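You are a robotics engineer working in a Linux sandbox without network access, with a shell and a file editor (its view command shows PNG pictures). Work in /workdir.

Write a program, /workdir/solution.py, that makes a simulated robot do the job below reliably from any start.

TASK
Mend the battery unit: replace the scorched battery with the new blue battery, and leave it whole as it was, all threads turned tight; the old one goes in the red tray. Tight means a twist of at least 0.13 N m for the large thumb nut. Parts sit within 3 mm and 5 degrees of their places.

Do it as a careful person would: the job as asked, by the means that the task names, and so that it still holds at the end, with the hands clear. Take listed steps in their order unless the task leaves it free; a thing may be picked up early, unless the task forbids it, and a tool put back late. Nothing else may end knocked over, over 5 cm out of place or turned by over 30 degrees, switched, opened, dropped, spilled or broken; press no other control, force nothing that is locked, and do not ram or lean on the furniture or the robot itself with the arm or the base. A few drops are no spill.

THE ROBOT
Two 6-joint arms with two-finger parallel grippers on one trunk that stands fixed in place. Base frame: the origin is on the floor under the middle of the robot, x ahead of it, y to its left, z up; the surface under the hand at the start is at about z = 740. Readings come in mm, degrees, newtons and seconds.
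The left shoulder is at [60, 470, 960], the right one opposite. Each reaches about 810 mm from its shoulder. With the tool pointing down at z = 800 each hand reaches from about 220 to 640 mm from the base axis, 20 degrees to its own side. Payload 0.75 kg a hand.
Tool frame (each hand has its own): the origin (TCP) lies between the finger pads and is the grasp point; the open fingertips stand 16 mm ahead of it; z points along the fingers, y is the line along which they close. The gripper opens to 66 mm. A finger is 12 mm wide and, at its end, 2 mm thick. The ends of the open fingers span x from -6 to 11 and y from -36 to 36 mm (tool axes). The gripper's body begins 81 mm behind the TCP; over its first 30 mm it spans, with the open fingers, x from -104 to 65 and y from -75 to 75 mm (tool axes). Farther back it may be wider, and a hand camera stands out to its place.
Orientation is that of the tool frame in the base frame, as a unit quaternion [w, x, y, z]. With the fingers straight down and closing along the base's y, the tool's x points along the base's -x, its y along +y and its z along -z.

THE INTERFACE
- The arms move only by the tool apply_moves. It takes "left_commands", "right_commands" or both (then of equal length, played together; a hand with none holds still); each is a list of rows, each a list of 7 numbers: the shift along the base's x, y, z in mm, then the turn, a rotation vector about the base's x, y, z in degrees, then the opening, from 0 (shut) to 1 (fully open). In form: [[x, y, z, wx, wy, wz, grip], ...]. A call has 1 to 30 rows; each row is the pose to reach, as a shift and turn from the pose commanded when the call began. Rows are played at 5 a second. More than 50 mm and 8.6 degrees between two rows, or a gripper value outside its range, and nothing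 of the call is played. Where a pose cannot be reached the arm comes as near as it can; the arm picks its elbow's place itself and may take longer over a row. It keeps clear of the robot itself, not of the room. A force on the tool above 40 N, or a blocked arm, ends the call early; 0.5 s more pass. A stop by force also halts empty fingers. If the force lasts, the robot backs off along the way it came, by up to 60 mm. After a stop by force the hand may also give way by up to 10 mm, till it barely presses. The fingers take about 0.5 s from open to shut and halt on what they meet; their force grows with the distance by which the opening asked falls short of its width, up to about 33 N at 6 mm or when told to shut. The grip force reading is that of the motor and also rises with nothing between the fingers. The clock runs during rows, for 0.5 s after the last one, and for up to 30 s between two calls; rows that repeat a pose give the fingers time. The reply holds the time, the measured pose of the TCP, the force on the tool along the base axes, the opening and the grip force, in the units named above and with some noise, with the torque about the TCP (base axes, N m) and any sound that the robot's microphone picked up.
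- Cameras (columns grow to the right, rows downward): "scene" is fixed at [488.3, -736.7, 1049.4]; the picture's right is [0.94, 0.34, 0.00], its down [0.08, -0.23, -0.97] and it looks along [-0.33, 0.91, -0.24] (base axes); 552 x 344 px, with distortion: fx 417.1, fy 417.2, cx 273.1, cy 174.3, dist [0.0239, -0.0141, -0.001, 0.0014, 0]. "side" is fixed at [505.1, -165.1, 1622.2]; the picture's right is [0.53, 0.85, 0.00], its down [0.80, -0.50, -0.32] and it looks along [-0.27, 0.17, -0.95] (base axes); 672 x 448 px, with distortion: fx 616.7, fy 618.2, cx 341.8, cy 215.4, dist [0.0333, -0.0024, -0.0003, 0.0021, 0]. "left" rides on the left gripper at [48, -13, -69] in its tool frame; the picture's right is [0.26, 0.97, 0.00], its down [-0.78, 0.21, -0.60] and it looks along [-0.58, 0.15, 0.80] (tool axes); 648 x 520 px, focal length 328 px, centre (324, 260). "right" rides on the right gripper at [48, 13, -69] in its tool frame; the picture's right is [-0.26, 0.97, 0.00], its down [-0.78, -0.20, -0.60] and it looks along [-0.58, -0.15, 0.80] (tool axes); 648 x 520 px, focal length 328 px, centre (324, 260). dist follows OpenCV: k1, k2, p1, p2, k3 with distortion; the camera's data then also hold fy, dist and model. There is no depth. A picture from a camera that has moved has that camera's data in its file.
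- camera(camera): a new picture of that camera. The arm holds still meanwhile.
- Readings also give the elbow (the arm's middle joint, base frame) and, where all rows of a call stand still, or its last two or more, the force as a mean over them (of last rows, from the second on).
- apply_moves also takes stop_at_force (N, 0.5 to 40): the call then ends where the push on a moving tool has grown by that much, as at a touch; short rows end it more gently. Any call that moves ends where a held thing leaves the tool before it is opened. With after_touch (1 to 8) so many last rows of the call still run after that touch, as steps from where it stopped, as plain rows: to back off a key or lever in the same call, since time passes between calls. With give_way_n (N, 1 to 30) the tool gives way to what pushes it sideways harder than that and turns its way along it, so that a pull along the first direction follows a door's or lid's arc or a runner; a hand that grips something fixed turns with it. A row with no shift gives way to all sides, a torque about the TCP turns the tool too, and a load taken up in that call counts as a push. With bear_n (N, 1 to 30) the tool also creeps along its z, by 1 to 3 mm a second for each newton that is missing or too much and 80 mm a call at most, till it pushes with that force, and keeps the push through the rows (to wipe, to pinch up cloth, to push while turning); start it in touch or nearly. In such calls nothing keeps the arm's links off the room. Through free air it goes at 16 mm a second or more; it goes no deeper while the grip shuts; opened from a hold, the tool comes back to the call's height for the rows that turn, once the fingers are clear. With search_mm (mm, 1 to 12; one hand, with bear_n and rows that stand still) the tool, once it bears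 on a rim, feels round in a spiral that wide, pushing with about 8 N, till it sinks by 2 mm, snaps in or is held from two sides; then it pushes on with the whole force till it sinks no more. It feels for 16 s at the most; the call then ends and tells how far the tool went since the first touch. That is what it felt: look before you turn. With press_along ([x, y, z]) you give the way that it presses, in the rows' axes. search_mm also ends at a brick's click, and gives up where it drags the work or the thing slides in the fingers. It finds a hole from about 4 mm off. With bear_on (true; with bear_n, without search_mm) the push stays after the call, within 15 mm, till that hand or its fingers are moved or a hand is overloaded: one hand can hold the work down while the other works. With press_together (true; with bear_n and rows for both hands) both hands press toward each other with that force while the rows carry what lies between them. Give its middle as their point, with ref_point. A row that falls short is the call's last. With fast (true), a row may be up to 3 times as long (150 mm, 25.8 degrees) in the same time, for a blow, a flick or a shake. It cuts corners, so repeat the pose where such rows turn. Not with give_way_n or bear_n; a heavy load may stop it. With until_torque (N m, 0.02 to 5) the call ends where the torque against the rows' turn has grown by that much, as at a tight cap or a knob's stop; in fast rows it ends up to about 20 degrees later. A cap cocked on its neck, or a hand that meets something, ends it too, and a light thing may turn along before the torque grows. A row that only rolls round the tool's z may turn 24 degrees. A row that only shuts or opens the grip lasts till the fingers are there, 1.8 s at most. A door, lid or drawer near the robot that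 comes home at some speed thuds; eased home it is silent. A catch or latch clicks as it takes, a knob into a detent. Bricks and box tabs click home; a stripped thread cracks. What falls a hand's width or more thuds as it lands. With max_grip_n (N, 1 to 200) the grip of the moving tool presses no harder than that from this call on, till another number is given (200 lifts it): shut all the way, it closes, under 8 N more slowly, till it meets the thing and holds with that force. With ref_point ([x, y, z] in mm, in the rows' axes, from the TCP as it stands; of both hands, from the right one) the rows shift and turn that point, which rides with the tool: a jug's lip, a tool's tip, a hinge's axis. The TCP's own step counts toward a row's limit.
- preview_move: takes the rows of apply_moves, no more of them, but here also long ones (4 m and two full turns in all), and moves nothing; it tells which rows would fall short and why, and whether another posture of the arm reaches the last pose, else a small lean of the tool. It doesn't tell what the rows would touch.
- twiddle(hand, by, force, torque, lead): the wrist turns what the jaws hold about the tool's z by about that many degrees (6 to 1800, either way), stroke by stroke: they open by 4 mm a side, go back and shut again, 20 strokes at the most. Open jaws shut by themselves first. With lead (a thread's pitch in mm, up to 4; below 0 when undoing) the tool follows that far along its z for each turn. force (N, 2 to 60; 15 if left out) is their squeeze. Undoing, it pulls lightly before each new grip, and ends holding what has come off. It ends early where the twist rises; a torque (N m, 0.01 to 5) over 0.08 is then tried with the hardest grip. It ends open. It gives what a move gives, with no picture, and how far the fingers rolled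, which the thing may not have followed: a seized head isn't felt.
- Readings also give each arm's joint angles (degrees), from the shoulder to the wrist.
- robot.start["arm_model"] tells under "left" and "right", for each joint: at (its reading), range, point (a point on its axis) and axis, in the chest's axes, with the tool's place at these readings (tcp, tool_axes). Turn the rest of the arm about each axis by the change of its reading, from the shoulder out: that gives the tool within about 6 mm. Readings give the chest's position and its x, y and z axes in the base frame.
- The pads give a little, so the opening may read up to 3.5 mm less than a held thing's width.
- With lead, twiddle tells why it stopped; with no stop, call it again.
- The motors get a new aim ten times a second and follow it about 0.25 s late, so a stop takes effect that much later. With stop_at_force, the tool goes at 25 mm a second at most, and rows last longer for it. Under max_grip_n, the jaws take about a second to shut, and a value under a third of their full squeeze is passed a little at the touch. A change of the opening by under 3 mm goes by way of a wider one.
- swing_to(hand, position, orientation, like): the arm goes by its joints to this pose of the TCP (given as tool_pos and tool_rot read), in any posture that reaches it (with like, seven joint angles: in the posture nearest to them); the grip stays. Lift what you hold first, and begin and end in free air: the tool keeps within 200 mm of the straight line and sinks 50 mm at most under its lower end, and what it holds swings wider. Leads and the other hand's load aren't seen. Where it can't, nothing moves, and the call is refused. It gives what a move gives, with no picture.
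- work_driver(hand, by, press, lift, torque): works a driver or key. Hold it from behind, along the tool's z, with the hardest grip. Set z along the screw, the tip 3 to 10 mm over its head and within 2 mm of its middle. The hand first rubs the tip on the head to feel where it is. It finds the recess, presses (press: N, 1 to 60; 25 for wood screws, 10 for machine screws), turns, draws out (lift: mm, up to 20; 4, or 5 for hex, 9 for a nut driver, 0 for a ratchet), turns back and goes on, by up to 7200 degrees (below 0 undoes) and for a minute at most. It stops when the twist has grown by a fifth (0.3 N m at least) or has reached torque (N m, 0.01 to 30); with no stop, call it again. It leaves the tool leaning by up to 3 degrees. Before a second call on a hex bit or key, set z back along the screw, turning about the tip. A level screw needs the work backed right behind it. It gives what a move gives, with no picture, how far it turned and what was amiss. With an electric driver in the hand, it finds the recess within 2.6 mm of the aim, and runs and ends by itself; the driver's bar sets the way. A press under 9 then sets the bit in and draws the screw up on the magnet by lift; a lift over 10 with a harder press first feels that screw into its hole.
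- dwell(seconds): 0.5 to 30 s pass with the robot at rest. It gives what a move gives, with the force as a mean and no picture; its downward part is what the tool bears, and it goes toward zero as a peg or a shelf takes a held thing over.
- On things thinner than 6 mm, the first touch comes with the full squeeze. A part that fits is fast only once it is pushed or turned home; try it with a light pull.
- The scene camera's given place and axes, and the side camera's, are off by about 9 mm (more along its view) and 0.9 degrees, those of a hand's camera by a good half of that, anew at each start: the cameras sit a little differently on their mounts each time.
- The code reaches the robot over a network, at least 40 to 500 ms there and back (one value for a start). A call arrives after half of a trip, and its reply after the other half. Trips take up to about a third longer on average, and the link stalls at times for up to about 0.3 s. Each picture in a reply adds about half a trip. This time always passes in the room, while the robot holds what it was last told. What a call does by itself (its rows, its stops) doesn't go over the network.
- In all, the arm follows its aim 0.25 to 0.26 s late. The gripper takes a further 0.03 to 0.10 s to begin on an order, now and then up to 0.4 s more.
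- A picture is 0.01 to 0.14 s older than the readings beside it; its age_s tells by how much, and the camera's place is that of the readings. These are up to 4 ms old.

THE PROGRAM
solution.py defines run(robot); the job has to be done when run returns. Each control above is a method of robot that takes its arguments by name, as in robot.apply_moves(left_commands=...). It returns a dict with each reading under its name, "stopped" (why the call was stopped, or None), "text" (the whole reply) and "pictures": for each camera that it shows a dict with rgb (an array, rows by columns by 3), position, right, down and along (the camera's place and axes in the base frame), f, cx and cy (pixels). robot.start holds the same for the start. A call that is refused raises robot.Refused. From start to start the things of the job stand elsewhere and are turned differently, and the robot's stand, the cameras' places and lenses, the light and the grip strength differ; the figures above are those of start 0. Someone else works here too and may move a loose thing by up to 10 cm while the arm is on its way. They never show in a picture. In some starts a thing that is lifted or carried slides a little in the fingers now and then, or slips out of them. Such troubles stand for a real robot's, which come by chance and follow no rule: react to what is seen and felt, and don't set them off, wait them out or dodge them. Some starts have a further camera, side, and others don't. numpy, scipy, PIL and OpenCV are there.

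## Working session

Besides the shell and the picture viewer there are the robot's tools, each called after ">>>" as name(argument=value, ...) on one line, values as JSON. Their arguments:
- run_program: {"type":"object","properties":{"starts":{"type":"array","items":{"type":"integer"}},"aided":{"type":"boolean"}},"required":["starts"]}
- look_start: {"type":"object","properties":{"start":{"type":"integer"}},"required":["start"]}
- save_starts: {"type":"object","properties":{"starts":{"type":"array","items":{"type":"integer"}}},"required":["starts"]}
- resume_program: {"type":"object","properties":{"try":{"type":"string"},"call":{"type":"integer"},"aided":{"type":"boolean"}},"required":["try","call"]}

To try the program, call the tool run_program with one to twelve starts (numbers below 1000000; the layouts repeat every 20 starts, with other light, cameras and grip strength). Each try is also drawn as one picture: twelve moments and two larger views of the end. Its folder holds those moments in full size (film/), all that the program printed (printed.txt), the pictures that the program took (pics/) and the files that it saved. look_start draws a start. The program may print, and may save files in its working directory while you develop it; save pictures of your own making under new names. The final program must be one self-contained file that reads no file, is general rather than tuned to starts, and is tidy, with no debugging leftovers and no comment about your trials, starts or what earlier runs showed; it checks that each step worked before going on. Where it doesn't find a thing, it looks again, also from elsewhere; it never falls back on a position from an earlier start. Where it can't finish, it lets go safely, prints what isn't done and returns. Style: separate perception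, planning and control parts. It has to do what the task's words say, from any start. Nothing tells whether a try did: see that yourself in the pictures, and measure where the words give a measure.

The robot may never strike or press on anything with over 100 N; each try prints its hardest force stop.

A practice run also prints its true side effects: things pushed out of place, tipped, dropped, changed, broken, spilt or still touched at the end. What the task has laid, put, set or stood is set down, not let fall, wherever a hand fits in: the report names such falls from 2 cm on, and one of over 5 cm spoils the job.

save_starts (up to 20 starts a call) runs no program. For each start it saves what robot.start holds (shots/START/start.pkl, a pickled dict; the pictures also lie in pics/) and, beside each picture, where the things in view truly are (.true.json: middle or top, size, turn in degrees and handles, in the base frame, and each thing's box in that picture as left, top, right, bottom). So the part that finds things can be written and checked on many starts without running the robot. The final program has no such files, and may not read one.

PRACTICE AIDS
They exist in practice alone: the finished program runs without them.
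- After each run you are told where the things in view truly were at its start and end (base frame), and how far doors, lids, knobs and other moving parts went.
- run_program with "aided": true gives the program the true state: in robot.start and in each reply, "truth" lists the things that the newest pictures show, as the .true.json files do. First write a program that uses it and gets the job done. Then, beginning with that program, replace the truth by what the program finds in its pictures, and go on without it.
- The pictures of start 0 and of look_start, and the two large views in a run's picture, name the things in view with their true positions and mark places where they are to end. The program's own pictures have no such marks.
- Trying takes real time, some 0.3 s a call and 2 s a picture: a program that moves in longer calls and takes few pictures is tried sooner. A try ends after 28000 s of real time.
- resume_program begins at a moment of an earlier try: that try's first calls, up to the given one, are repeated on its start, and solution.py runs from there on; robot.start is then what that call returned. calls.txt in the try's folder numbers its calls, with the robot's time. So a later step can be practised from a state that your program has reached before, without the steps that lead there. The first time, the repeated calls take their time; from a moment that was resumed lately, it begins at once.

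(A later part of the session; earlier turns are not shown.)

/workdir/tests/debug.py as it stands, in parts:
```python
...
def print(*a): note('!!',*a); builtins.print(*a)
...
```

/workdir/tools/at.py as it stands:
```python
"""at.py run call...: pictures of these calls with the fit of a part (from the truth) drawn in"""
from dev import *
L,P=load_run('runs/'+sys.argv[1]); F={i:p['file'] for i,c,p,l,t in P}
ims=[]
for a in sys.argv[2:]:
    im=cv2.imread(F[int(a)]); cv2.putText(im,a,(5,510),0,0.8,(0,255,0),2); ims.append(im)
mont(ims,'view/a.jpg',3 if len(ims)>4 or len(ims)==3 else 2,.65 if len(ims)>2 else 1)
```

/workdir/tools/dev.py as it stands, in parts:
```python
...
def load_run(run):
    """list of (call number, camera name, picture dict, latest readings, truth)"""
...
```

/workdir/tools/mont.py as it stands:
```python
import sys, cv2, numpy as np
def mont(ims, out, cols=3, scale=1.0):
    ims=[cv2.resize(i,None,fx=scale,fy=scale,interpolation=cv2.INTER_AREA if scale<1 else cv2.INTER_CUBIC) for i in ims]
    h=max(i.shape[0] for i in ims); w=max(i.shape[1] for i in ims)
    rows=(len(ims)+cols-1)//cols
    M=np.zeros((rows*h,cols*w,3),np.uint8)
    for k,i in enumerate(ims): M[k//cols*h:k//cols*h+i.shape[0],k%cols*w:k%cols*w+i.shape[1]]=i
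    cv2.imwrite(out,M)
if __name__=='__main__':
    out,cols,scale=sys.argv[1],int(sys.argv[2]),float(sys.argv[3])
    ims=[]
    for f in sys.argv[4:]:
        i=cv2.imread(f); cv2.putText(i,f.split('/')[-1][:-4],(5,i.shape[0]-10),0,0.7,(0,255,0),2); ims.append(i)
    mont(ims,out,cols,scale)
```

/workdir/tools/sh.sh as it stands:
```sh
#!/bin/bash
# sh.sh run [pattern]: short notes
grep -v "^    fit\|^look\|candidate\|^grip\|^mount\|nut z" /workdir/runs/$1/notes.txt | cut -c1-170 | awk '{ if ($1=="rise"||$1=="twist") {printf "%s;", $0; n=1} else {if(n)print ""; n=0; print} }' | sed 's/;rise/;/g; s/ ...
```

```bash
cd /workdir; tools/sh.sh 022_start19 | head -120; ls runs/022_start19 | head -40
```

```text
== look over the bench 0 call 0 t 0.00
== take off the thumb nut 0 call 17 t 26.60
rise 0.04; 0.50; 1.20; 2.13; 3.00; 3.71; 4.52;
pull 6.50
pull seen 6.77
in hand [ 0.45  0.21 13.64] [ 0.5  -0.37] 22.30
park thumb nut [-110.   30.    6.] -90.15 57.94
down thumb nut 0.27
== take off the clamp bar 0 call 94 t 189.30
at clamp bar [ 0.45  0.82 -1.06 -0.12 -0.14 -0.05]
in hand [ 2.27 -0.06 11.11] [-0.19 -0.04] 27.40
park clamp bar [-10. 180.   5.] 33.83 74.30
down clamp bar 0.46
== lay the scorched battery in the tray 0 call 111 t 225.70
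fetch scorched battery left True 88 roll -123.00
at scorched battery [ 0.9   0.86  0.66 -0.09  0.04 -0.09]
in hand [17.99 -0.03 16.8 ] [-0.31  0.12] 36.20
park scorched battery [-110.   -60.     9.5] 93.76 74.42
down scorched battery -0.03
fetch scorched battery right False 12 roll 30.00
at scorched battery [ 0.1   0.22  1.26 -0.11 -0.13  0.42]
in hand [20.67  0.08 13.59] [0.17 0.08] 36.20
!! Trying to lay the scorched battery in the tray: the red tray isn't where it was.
== lay the scorched battery in the tray 1 call 141 t 296.10
in hand [20.67  0.08 13.59] [0.17 0.08] 36.20
park scorched battery [-110.   -50.     9.5] 94.77 68.39
down scorched battery 0.33
fetch scorched battery right False 14 roll 31.00
at scorched battery [-0.97  0.4   0.14 -0.19 -0.08  0.09]
in hand [19.81 -0.04 12.57] [0.06 0.17] 36.20
down scorched battery -0.96
== put in the new battery 0 call 170 t 361.50
fetch new battery left False 21 roll -20.00
at new battery [ 0.07 -0.13  0.85 -0.09 -0.26 -0.08]
in hand [19.21 -0.1  13.63] [-0.25  0.56] 36.20
!! Trying to put in the new battery: the case isn't where it was.
== put in the new battery 1 call 189 t 402.90
in hand [19.16  0.01 13.75] [-0.19 -0.11] 36.20
park new battery [-100.   -50.     9.5] 93.80 72.44
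down new battery 0.70
fetch new battery left False 33 roll -24.00
at new battery [ 0.65 -0.54 -0.94  0.05 -0.12 -0.1 ]
in hand [19.81 -0.08 11.5 ] [-0.15  0.24] 36.20
line up [ 0.07 -0.27  0.58 -0.63 -0.1  -0.02]
pass 9.60 ([0.23 0.09 4.92] 0.08 0.07)
home 4.62 ([0.34 0.   4.94] 0.06 0.18)
seated ([-0.06 -0.   -0.01] 0.43 0.08)
== put on the clamp bar 0 call 235 t 496.20
fetch clamp bar left False 2 roll -22.00
at clamp bar [ 0.86  0.91  1.4  -0.05 -0.49 -0.02]
in hand [ 2.78 -0.06 13.73] [-0.08  0.72] 27.40
line up [-0.05  0.07  0.59 -0.    0.36  0.18]
pass 17.00 ([-0.94  0.21  9.31] 0.06 -0.04)
pass 8.00 ([-0.28  0.31  2.82] 0.29 -0.16)
home 0.00 ([ 0.27 -0.68 -0.29] 0.24 -0.11)
seated ([-0.01 -0.56  0.21] 0.49 0.03)
== put on the thumb nut 0 call 258 t 543.10
fetch thumb nut left False 1 roll 13.00
at thumb nut [ 0.42 -0.63  0.37  0.06 -0.09  0.06]
in hand [-0.22  0.04 12.88] [-0.01 -0.03] 21.40
line up [ 1.16 -5.08 -0.59  0.82 -0.24  0.02]
line up [-0.86 -0.26 -0.22  0.97  0.62  0.05]
on stud [-0.5   0.37  4.92]
pull 0.30
== turn the thumb nut tight 0 call 293 t 615.20
rise 4.53; 4.58; 4.47; 3.65; None;
!! Trying to turn the thumb nut tight: the thumb nut isn't on the stud.
== turn the thumb nut tight 1 call 330 t 689.10
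fetch thumb nut left False 0 roll -40.00
at thumb nut [ 0.22 -0.13  0.34 -0.22  0.09  0.12]
!! Trying to turn the thumb nut tight: the fingers have missed the thumb nut.
== turn the thumb nut tight 2 call 343 t 725.00
fetch thumb nut left False 14 roll -40.00
!! Trying to turn the thumb nut tight: the thumb nut isn't where it was.
== turn the thumb nut tight 3 call 348 t 732.20
fetch thumb nut left False 2690 roll -98.00
!! Trying to turn the thumb nut tight: the thumb nut has been moved.
== turn the thumb nut tight 4 call 353 t 747.90
fetch thumb nut left False 609 roll -87.00
at thumb nut [-0.86 -0.81  0.24 -0.39  0.33 -0.08]
!! Trying to turn the thumb nut tight: the fingers have missed the thumb nut.
== turn the thumb nut tight 5 call 362 t 765.60
fetch thumb nut left False 86 roll -130.00
!! Trying to turn the thumb nut tight: the thumb nut has been moved.
!! Not done: turn the thumb nut tight.
calls.txt
film
film.png
log.pkl
notes.txt
pics
printed.txt
snap_0.pkl
snap_111.pkl
snap_141.pkl
snap_17.pkl
snap_170.pkl
snap_189.pkl
snap_235.pkl
snap_258.pkl
snap_293.pkl
snap_330.pkl
snap_343.pkl
snap_348.pkl
snap_353.pkl
snap_362.pkl
snap_94.pkl
solution.py
```

```bash
cd /workdir; for r in 022_start4 022_start19 022_start1 022_start5; do echo "#### $r"; grep -n -B9 "^!! Trying.*\(isn't where\|moved\|isn't on\)" runs/$r/notes.txt | cut -c1-150 | grep -v "==\|fetch" | head -75; done
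```

```text
#### 022_start4
124-    fit scorched battery 0.54 78 [-1.61 -1.43  3.87 -0.31 -0.48  1.2 ] [0.24 0.28 0.59]
125-   candidate scorched battery 0.72 [325.93 -96.11 773.1 ] 150.00
126-    fit scorched battery 0.22 31 [1.79 0.26 8.85 0.12 1.22 2.84] [5.1  0.41 2.64]
127-   candidate scorched battery 0.70 [286.93 -75.11 749.5 ] 150.00
128-    fit scorched battery 0.21 29 [ 3.37  1.64  6.01 -0.04  0.07  2.84] [12.82  0.77  5.53]
129-   candidate scorched battery 0.60 [277.93 -51.11 749.5 ] 50.00
130-    fit scorched battery 0.19 29 [-1.8  -5.8  10.85  1.    0.06 11.11] [0.97 4.64 1.87]
131-   candidate scorched battery 0.59 [316.93 -72.11 773.1 ] 130.00
132-    fit scorched battery 0.21 45 [ -2.52   1.97   4.45   9.82   9.12 -17.65] [4.19 1.36 1.97]
133:!! Trying to lay the scorched battery in the tray: the scorched battery isn't where it was.
--
204-look right clamp bar call 185
205-    fit clamp bar 0.94 86 [ 0.09  0.14  0.37 -0.   -0.07  0.33] [0.16 0.4  0.39]
206-    fit case 1.00 155 [ 1.86  1.98  0.88  0.05 -0.31  0.39] [1.44 3.58 1.69]
207-    fit case 1.00 155 [ 1.85  1.9   0.93  0.05 -0.36  0.39] [1.67 4.15 1.97]
208-in hand [ 3.05 -0.09 12.9 ] [0.11 0.05] 27.20
209-look right case call 187
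210-    fit clamp bar 0.94 85 [-0.07 -0.06  0.21 -0.17  0.29 -0.04] [0.16 0.4  0.39]
211-    fit case 0.11 14 [ 2.14 -5.16 -0.08  0.67 -0.13 -8.14] [1.37 0.72 2.27]
212-    fit case 0.14 18 [ 1.03 -5.97  1.61 -0.24 -0.77 -8.87] [0.41 0.72 2.36]
213:!! Trying to put on the clamp bar: the case isn't where it was.
--
248-look right clamp bar call 223
249-    fit clamp bar 0.94 86 [ 0.06  0.04  0.53  0.05 -0.15  0.42] [0.16 0.41 0.38]
250-    fit case 1.00 72 [-0.15  4.91  0.69 -0.18 -0.15  0.02] [2.71 5.28 2.24]
251-    fit case 1.00 73 [ 0.25  5.62  0.48 -0.18 -0.25  0.17] [3.58 6.98 3.02]
252-in hand [ 2.91 -0.06 12.73] [ 0.15 -0.05] 27.20
253-look right case call 225
254-    fit clamp bar 0.94 85 [-0.07 -0.12  0.32 -0.19  0.34 -0.07] [0.16 0.41 0.39]
255-    fit case 0.09 12 [ 2.31 -4.1  -2.03 -0.6   0.09 -3.38] [0.85 0.62 1.99]
256-    fit case 0.13 16 [-1.59 -5.37  1.53 -0.05 -0.82 -8.59] [0.46 0.71 2.4 ]
257:!! Trying to put on the clamp bar: the case isn't where it was.
--
362-look right clamp bar call 327
363-    fit clamp bar 0.94 85 [ 0.14 -0.18  0.43  0.13  0.22  0.01] [0.15 0.37 0.37]
364-    fit case 0.71 171 [-1.23 -6.09 -4.79 -1.44 -0.96 -1.7 ] [1.78 4.53 2.08]
365-    fit case 0.73 176 [-1.65 -4.53 -5.43 -1.4  -0.67 -0.7 ] [2.41 5.8  2.67]
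366-in hand [ 3.08 -0.14 11.89] [ 0.42 -0.37] 27.20
367-look right case call 329
368-    fit clamp bar 0.94 86 [-0.14 -0.17  0.32 -0.28  0.04  0.01] [0.16 0.39 0.38]
369-    fit case 0.07 12 [ 3.99  9.55 -0.07 -0.09  0.01 -2.87] [1.24 1.33 3.82]
370-    fit case 0.03 8 [ 4.09  9.57 -0.45 -0.06 -0.06 -3.29] [1.92 2.66 7.15]
371:!! Trying to put on the clamp bar: the case isn't where it was.
#### 022_start19
126-    fit case 0.92 29 [ 1.45 -0.46  0.41 -0.23 -0.15 -0.2 ] [2.04 1.47 2.9 ]
127-in hand [20.67  0.08 13.59] [0.17 0.08] 36.20
128-look right red tray call 141
129-    fit scorched battery 0.41 41 [-0.06  0.07  0.16  0.34  0.3  -0.04] [0.51 0.4  0.53]
130-    fit scorched battery 0.41 45 [ 1.38 -1.24 -0.46 -8.7   0.28 -0.03] [0.53 0.24 0.32]
131-    fit case 0.00 0 [0. 0. 0. 0. 0. 0.] [10. 10.  4.]
132-    fit case 0.00 0 [0. 0. 0. 0. 0. 0.] [15. 15.  8.]
133-    fit red tray 0.46 35 [ 6.34 13.2  -0.17 -0.41 -0.43 -1.99] [3.6  1.97 3.67]
134-    fit red tray 0.09 7 [ 7.5  -3.95  2.    1.38 -0.4  -9.85] [7.75 2.63 6.86]
135:!! Trying to lay the scorched battery in the tray: the red tray isn't where it was.
--
202-    fit case 0.46 77 [10.21  6.71  0.01  5.19  0.76  4.74] [6.46 6.87 4.22]
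203-in hand [19.21 -0.1  13.63] [-0.25  0.56] 36.20
204-look left case call 184
205-    fit new battery 0.99 119 [-0.01 -0.07 -0.03 -0.44 -0.08 -0.02] [0.07 0.08 0.16]
206-    fit case 0.57 91 [ 4.51 -1.29  3.56 -0.77 -0.01  5.7 ] [0.34 0.26 0.2 ]
207-look left case call 189
208-    fit new battery 0.99 119 [ 0.02  0.04  0.07  0.19 -0.11  0.03] [0.08 0.08 0.17]
209-    fit case 0.58 54 [ 0.68 -0.25  0.13 -1.47 -1.74  1.16] [0.3  0.21 0.23]
210-    fit case 0.42 48 [-0.48 -0.5  -2.02 -4.77 -4.6   2.58] [0.32 0.25 0.21]
211:!! Trying to put in the new battery: the case isn't where it was.
--
343-rise 3.65
344-grip [ 0.24  0.03 -1.42]
345-look left case call 330
346-    fit case 0.27 139 [ 0.8  -3.03 12.06  2.26  2.94 -1.5 ] [0.23 0.2  0.42]
347-    fit case 0.29 147 [ 0.53 -3.06 11.98  2.25  3.28 -1.47] [0.22 0.21 0.41]
348-   candidate case 0.41 [416.58  62.77 740.  ] 0.62
349-    fit case 0.65 296 [ 0.32  0.2   2.11  0.08  0.32 -0.82] [0.06 0.07 0.14]
350-    fit thumb nut 0.22 14 [-0.02  0.01  0.53  0.   -0.    0.  ] [0.24 0.25 0.5 ]
351-rise None
352:!! Trying to turn the thumb nut tight: the thumb nut isn't on the stud.
--
420-    fit thumb nut 0.25 16 [-4.86  0.65 -0.05  0.    0.    0.  ] [0.86 1.86 1.48]
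421-   candidate thumb nut 0.42 [404.93 -51.38 746.  ] 0.00
422-    fit thumb nut 0.36 19 [ 0.58  3.12 -0.06  0.    0.    0.  ] [1.16 1.87 1.48]
423-   candidate thumb nut 0.41 [522.43 101.12 746.  ] 0.00
424-    fit thumb nut 0.22 14 [-0.95  1.01 -0.02  0.    0.    0.  ] [1.28 0.4  1.48]
425-   candidate thumb nut 0.37 [399.93 -48.88 769.6 ] 0.00
426-    fit thumb nut 0.30 19 [ 1.05  2.34 -0.12  0.    0.    0.  ] [0.42 2.1  1.39]
427-   candidate thumb nut 0.36 [436.18  22.37 779.1 ] 0.00
428-    fit thumb nut 0.28 18 [ 5.59  3.34  0.05  0.    0.   -0.  ] [0.48 1.21 1.24]
429:!! Trying to turn the thumb nut tight: the thumb nut isn't where it was.
--
438-    fit thumb nut 0.47 30 [ 0.05 -2.79  0.    0.   -0.   -0.  ] [1.46 0.68 1.46]
440-look left thumb nut call 353
441-    fit case 0.01 11 [ 7.81 -9.96  0.69 -0.05  0.28  0.51] [3.84 3.15 3.37]
442-    fit case 0.06 22 [38.21 12.1  16.86 -3.58  0.34 -1.17] [3.77 3.45 4.21]
443-    fit thumb nut 0.14 9 [ 3.24  4.99  0.01 -0.    0.   -0.  ] [0.56 0.52 1.47]
444-    fit thumb nut 0.17 11 [ 2.88  5.07  0.01 -0.    0.   -0.  ] [0.72 0.53 1.46]
445-   candidate thumb nut 0.57 [466.23  50.84 769.6 ] 0.00
446-    fit thumb nut 0.42 27 [ 0.45 -5.09  0.18 -0.    0.   -0.  ] [1.16 1.2  1.39]
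447:!! Trying to turn the thumb nut tight: the thumb nut has been moved.
--
476-look left thumb nut call 365
477-    fit case 0.03 25 [ 6.13  6.1   0.77 -0.36  0.04 -6.12] [2.28 1.03 3.81]
478-    fit case 0.07 35 [ 7.65  3.89 11.59 -0.45  0.65  1.3 ] [1.68 0.79 1.81]
479-    fit thumb nut 0.41 26 [ 1.94  0.7  -0.05 -0.    0.    0.  ] [0.5  0.25 1.21]
480-   candidate thumb nut 0.44 [444.46 -76.87 746.  ] 0.00
481-    fit thumb nut 0.29 17 [ 0.45  1.47  0.   -0.    0.   -0.  ] [0.57 1.13 1.43]
482-   candidate thumb nut 0.41 [420.71 -81.87 769.6 ] 0.00
483-    fit thumb nut 0.57 34 [-0.41 -0.   -0.05  0.01  0.    0.  ] [0.87 1.35 1.35]
484:!! Trying to turn the thumb nut tight: the thumb nut has been moved.
#### 022_start1
275-look left clamp bar call 310
276-    fit clamp bar 0.96 130 [-0.03  0.11 -0.13 -0.83 -0.49 -0.13] [0.1  0.35 0.3 ]
277-    fit case 0.79 184 [-1.47 -5.39 -3.74 -2.18  1.47 -2.83] [1.91 2.88 1.33]
278-    fit case 0.86 197 [ 0.15 -8.15 -4.69 -2.68  1.67 -3.48] [2.05 3.06 1.41]
279-in hand [ 3.2  -0.03 12.97] [ 0.61 -0.46] 27.40
280-look left case call 312
281-    fit clamp bar 0.94 127 [-0.12 -0.23  0.36  0.77  0.49  0.04] [0.09 0.6  0.32]
282-    fit case 0.07 9 [ 1.38  5.38 -4.7   1.24  0.54  7.28] [1.96 1.31 3.41]
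283-    fit case 0.11 15 [ -5.27   0.03 -18.84   0.53  -0.67   0.12] [0.9  0.69 1.4 ]
284:!! Trying to put on the clamp bar: the case isn't where it was.
--
333-    fit clamp bar 0.96 148 [-5.28 34.69 28.05  1.15 -5.01  0.61] [0.1  0.32 0.25]
334-   candidate clamp bar 0.51 [355.44 205.47 768.6 ] 30.00
335-    fit clamp bar 0.96 148 [-4.29  6.46 28.07  1.14 -4.95  0.61] [0.1  0.3  0.25]
336-   candidate clamp bar 0.50 [385.44 154.47 768.6 ] 30.00
337-    fit clamp bar 0.55 112 [-4.13 -0.3  27.1   0.95 -3.26  0.61] [0.67 8.   1.94]
338-   candidate clamp bar 0.48 [391.44 151.47 745.  ] 50.00
339-    fit clamp bar 0.09 16 [-2.27  2.05  0.4  -0.41  0.04  0.64] [0.65 2.34 3.98]
340-   candidate clamp bar 0.42 [370.44 208.47 745.  ] 30.00
341-    fit clamp bar 0.43 73 [-1.47 -0.01 -0.49 -0.01 -0.    0.24] [ 4.74 15.   14.23]
342:!! Trying to put on the clamp bar: the clamp bar isn't where it was.
#### 022_start5
182-look left clamp bar call 204
183-    fit case 0.02 3 [ 3.82 -3.59  1.97 -0.22  0.14  1.09] [3.47 8.42 2.63]
184-    fit case 0.03 4 [-0.03 -2.68  2.53 -0.29  0.21  0.44] [15.   12.98  4.31]
185-    fit clamp bar 0.00 0 [0. 0. 0. 0. 0. 0.] [10. 10.  4.]
186-    fit clamp bar 0.00 0 [0. 0. 0. 0. 0. 0.] [15. 15.  8.]
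187-   candidate clamp bar 0.41 [322.65 339.02 745.  ] 160.00
188-    fit clamp bar 0.80 72 [ -9.12   2.24 -10.77   0.8    0.39  -5.6 ] [0.74 0.5  1.61]
189:!! Trying to put on the clamp bar: the clamp bar has been moved.
```

```bash
cd /workdir; python3 tools/at.py 022_start4 123 185 187 225; cp view/a.jpg view/b.jpg; python3 tools/at.py 022_start19 141 184 189 330
```

```text
(no output)
```

View /workdir/view/b.jpg

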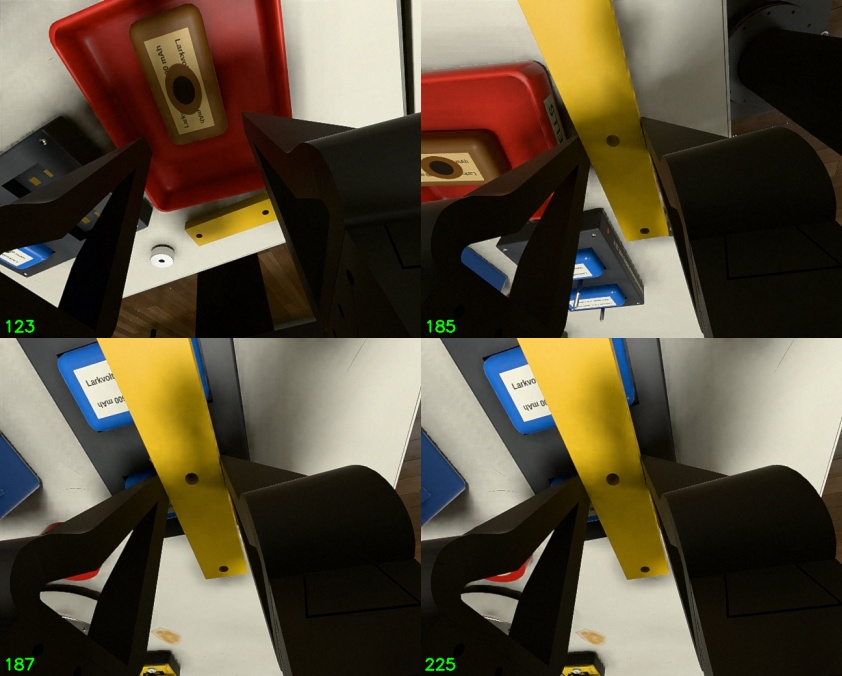

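View /workdir/view/a.jpg

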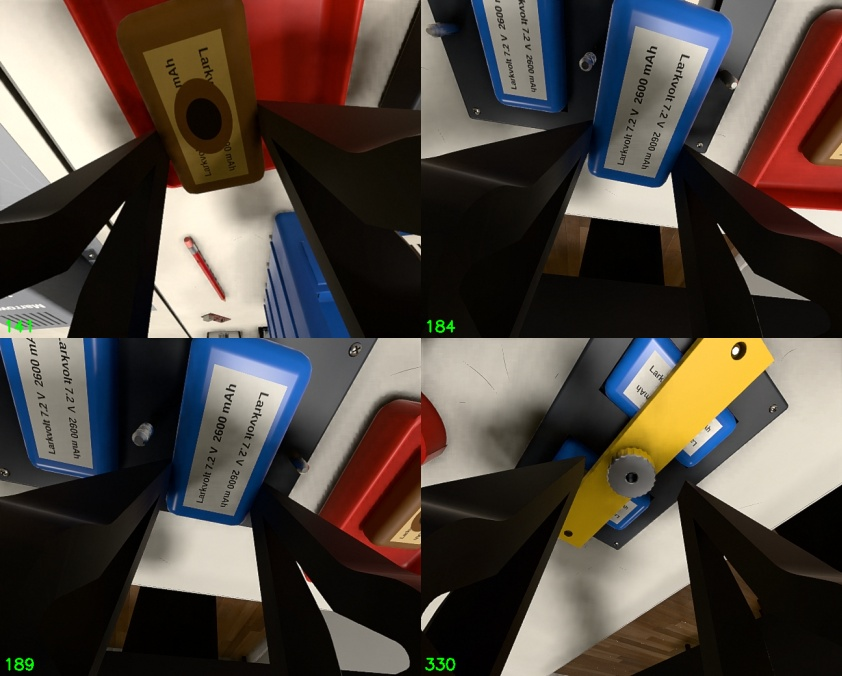

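```bash
cd /workdir; cat tools/rec.py; python3 - <<'E'
import sys; sys.path.insert(0,'tools')
from dev import *
L,P=load_run('runs/022_start19')
for i,c,p,l,t in P:
    if i==330:
        for x in t: print(x)
print(L[0][2]['arm_model']['left'])
print([ (i,c) for i,c,p,l,t in P][:200])
E
ls runs; du -sh runs
```

```text
import pickle
class Rec:
    """Development wrapper: records every call and reply."""
    def __init__(s, robot):
        s._r=robot; s.start=robot.start; s.Refused=robot.Refused; s.log=[('start',{},robot.start)]
    def __getattr__(s, name):
        f=getattr(s._r,name)
        def call(**k):
            r=f(**k); s.log.append((name,k,r)); return r
        return call
    def save(s):
        import copy
        out=[]
        for n,k,r in s.log:
            r=dict(r)
            if r.get('pictures'): r['pictures']={c:{a:b for a,b in p.items() if a!='rgb'} for c,p in r['pictures'].items()}
            out.append((n,k,r))
        pickle.dump(out,open('log.pkl','wb'))
{'name': 'blue battery', 'centre': [414.0, 93.0, 763.0], 'size': [37.0, 68.0, 19.0], 'yaw': -94.0, 'tilt': 0, 'foot_top_z': [754.0, 773.0]}
{'name': 'blue battery', 'centre': [409.0, 25.0, 763.0], 'size': [37.0, 68.0, 19.0], 'yaw': 86.0, 'tilt': 0, 'foot_top_z': [754.0, 773.0]}
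{'name': 'yellow clamp bar', 'centre': [412.0, 59.0, 778.0], 'size': [148.0, 28.0, 10.0], 'yaw': -94.0, 'tilt': 0, 'foot_top_z': [773.0, 783.0]}
{'name': 'large thumb nut', 'centre': [412.0, 59.0, 790.0], 'size': [24.0, 24.0, 12.0], 'yaw': -17.0, 'tilt': 0, 'foot_top_z': [784.0, 796.0]}
{'name': 'scorched battery', 'centre': [402.0, -106.0, 753.0], 'size': [37.0, 68.0, 19.0], 'yaw': -84.0, 'tilt': 0, 'foot_top_z': [744.0, 763.0]}
{'name': 'red tray', 'top': [392.0, -107.0, 744.0], 'size': [96.0, 116.0], 'yaw': -84.0}
{'name': 'battery unit case', 'centre': [412.0, 59.0, 765.0], 'size': [152.0, 100.0, 50.0], 'yaw': -94.0, 'tilt': 0, 'foot_top_z': [740.0, 790.0]}
{'name': 'insulating tape', 'centre': [545.0, 140.0, 749.0], 'size': [62.0, 62.0, 19.0], 'yaw': -90.0, 'tilt': 0, 'foot_top_z': [740.0, 759.0]}
{'name': 'red tray', 'centre': [392.0, -107.0, 753.0], 'size': [105.0, 125.0, 26.0], 'yaw': -84.0, 'tilt': 0, 'foot_top_z': [740.0, 766.0]}
{'name': 'parts bin', 'centre': [640.0, 0.0, 802.0], 'size': [150.0, 235.0, 125.0], 'yaw': -90.0, 'tilt': 0, 'foot_top_z': [740.0, 865.0], 'handles': [[526.0, 0.0, 805.0]]}
{'name': 'red lead', 'centre': [365.0, -360.0, 743.0], 'corners': [[424.0, -410.0, 746.0], [424.0, -310.0, 746.0], [340.0, -320.0, 742.0], [342.0, -397.0, 742.0]], 'top_z': 746.0}
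{'name': 'red plug', 'centre': [451.0, -310.0, 746.0], 'size': [12.0, 12.0, 38.0], 'yaw': -90.0, 'tilt': 90, 'foot_top_z': [740.0, 752.0]}
{'name': 'steel parts dish', 'centre': [620.0, 250.0, 761.0], 'size': [150.0, 146.0, 42.0], 'yaw': -90.0, 'tilt': 0, 'foot_top_z': [740.0, 782.0]}
{'name': 'used adapter board', 'centre': [695.0, 15.0, 748.0], 'size': [52.0, 24.0, 8.0], 'yaw': -104.0, 'tilt': 0, 'foot_top_z': [744.0, 751.0]}
{'name': 'red plug', 'centre': [451.0, -410.0, 746.0], 'size': [12.0, 12.0, 38.0], 'yaw': -90.0, 'tilt': 90, 'foot_top_z': [740.0, 752.0]}
{'name': 'pencil', 'centre': [635.0, -145.0, 744.0], 'size': [172.0, 8.0, 8.0], 'yaw': 8.0, 'tilt': 0, 'foot_top_z': [740.0, 748.0]}
{'at': [35.69, 4.33, 0.0, 83.77, 0.0, 92.83, 35.48], 'range': [[-175.0, 175.0], [-104.0, 70.0], [0.0, 0.0], [2.0, 178.0], [-175.0, 175.0], [-105.0, 126.0], [-175.0, 175.0]], 'point': [[60.0, 470.0, -48.0], [60.0, 470.0, 0.0], [60.0, 470.0, 0.0], [126.6, 422.1, 294.6], [289.0, 305.5, 301.3], [370.2, 247.2, 304.6], [368.8, 248.2, 199.8]], 'axis': [[0.0, 0.0, -1.0], [0.5834, 0.8122, 0.0], [0.0, 0.0, 0.0], [0.5834, 0.8122, 0.0], [-0.8117, 0.5831, -0.0331], [0.5834, 0.8122, 0.0001], [0.0131, -0.0095, 0.9999]], 'slides': [False, False, False, False, False, False, False], 'tcp': [367.6, 249.1, 104.9], 'tool_axes': [[-0.9999, 0.0029, 0.0124], [0.003, 1.0, 0.0095], [-0.0123, 0.0095, -0.9999]]}
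[(5, 'left'), (7, 'left'), (9, 'left'), (13, 'right'), (15, 'right'), (17, 'right'), (21, 'left'), (24, 'left'), (33, 'left'), (42, 'left'), (50, 'left'), (59, 'left'), (68, 'left'), (77, 'left'), (84, 'left'), (87, 'left'), (89, 'left'), (94, 'left'), (97, 'left'), (99, 'left'), (104, 'left'), (106, 'left'), (111, 'left'), (113, 'left'), (115, 'left'), (121, 'left'), (123, 'left'), (128, 'left'), (132, 'right'), (134, 'right'), (139, 'right'), (141, 'right'), (144, 'right'), (146, 'right'), (151, 'right'), (153, 'right'), (155, 'right'), (157, 'right'), (162, 'right'), (165, 'right'), (170, 'right'), (174, 'left'), (176, 'left'), (181, 'left'), (184, 'left'), (189, 'left'), (192, 'left'), (194, 'left'), (199, 'left'), (204, 'left'), (206, 'left'), (208, 'left'), (212, 'right'), (214, 'right'), (216, 'right'), (219, 'left'), (221, 'left'), (226, 'left'), (228, 'left'), (230, 'left'), (235, 'left'), (237, 'left'), (239, 'left'), (244, 'left'), (246, 'left'), (252, 'left'), (258, 'left'), (260, 'left'), (262, 'left'), (267, 'left'), (270, 'left'), (276, 'left'), (281, 'left'), (294, 'left'), (302, 'left'), (310, 'left'), (321, 'left'), (330, 'left'), (332, 'left'), (335, 'left'), (337, 'left'), (339, 'left'), (346, 'left'), (348, 'left'), (350, 'left'), (353, 'left'), (355, 'left'), (357, 'left'), (365, 'left')]
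002_start0
003_start0
004_start0
004_start20
005_start4
005_start5
006_start5
007_start4
007_start5
008_start4
008_start5
009_start4
010_start0
011_start0
012_start0
012_start5
013_start0
013_start5
014_start0
015_start0
015_start4
016_start0
017_start0
018_start0
019_start0
020_start0
021_start0
022_start1
022_start19
022_start4
022_start5
493M	runs
```

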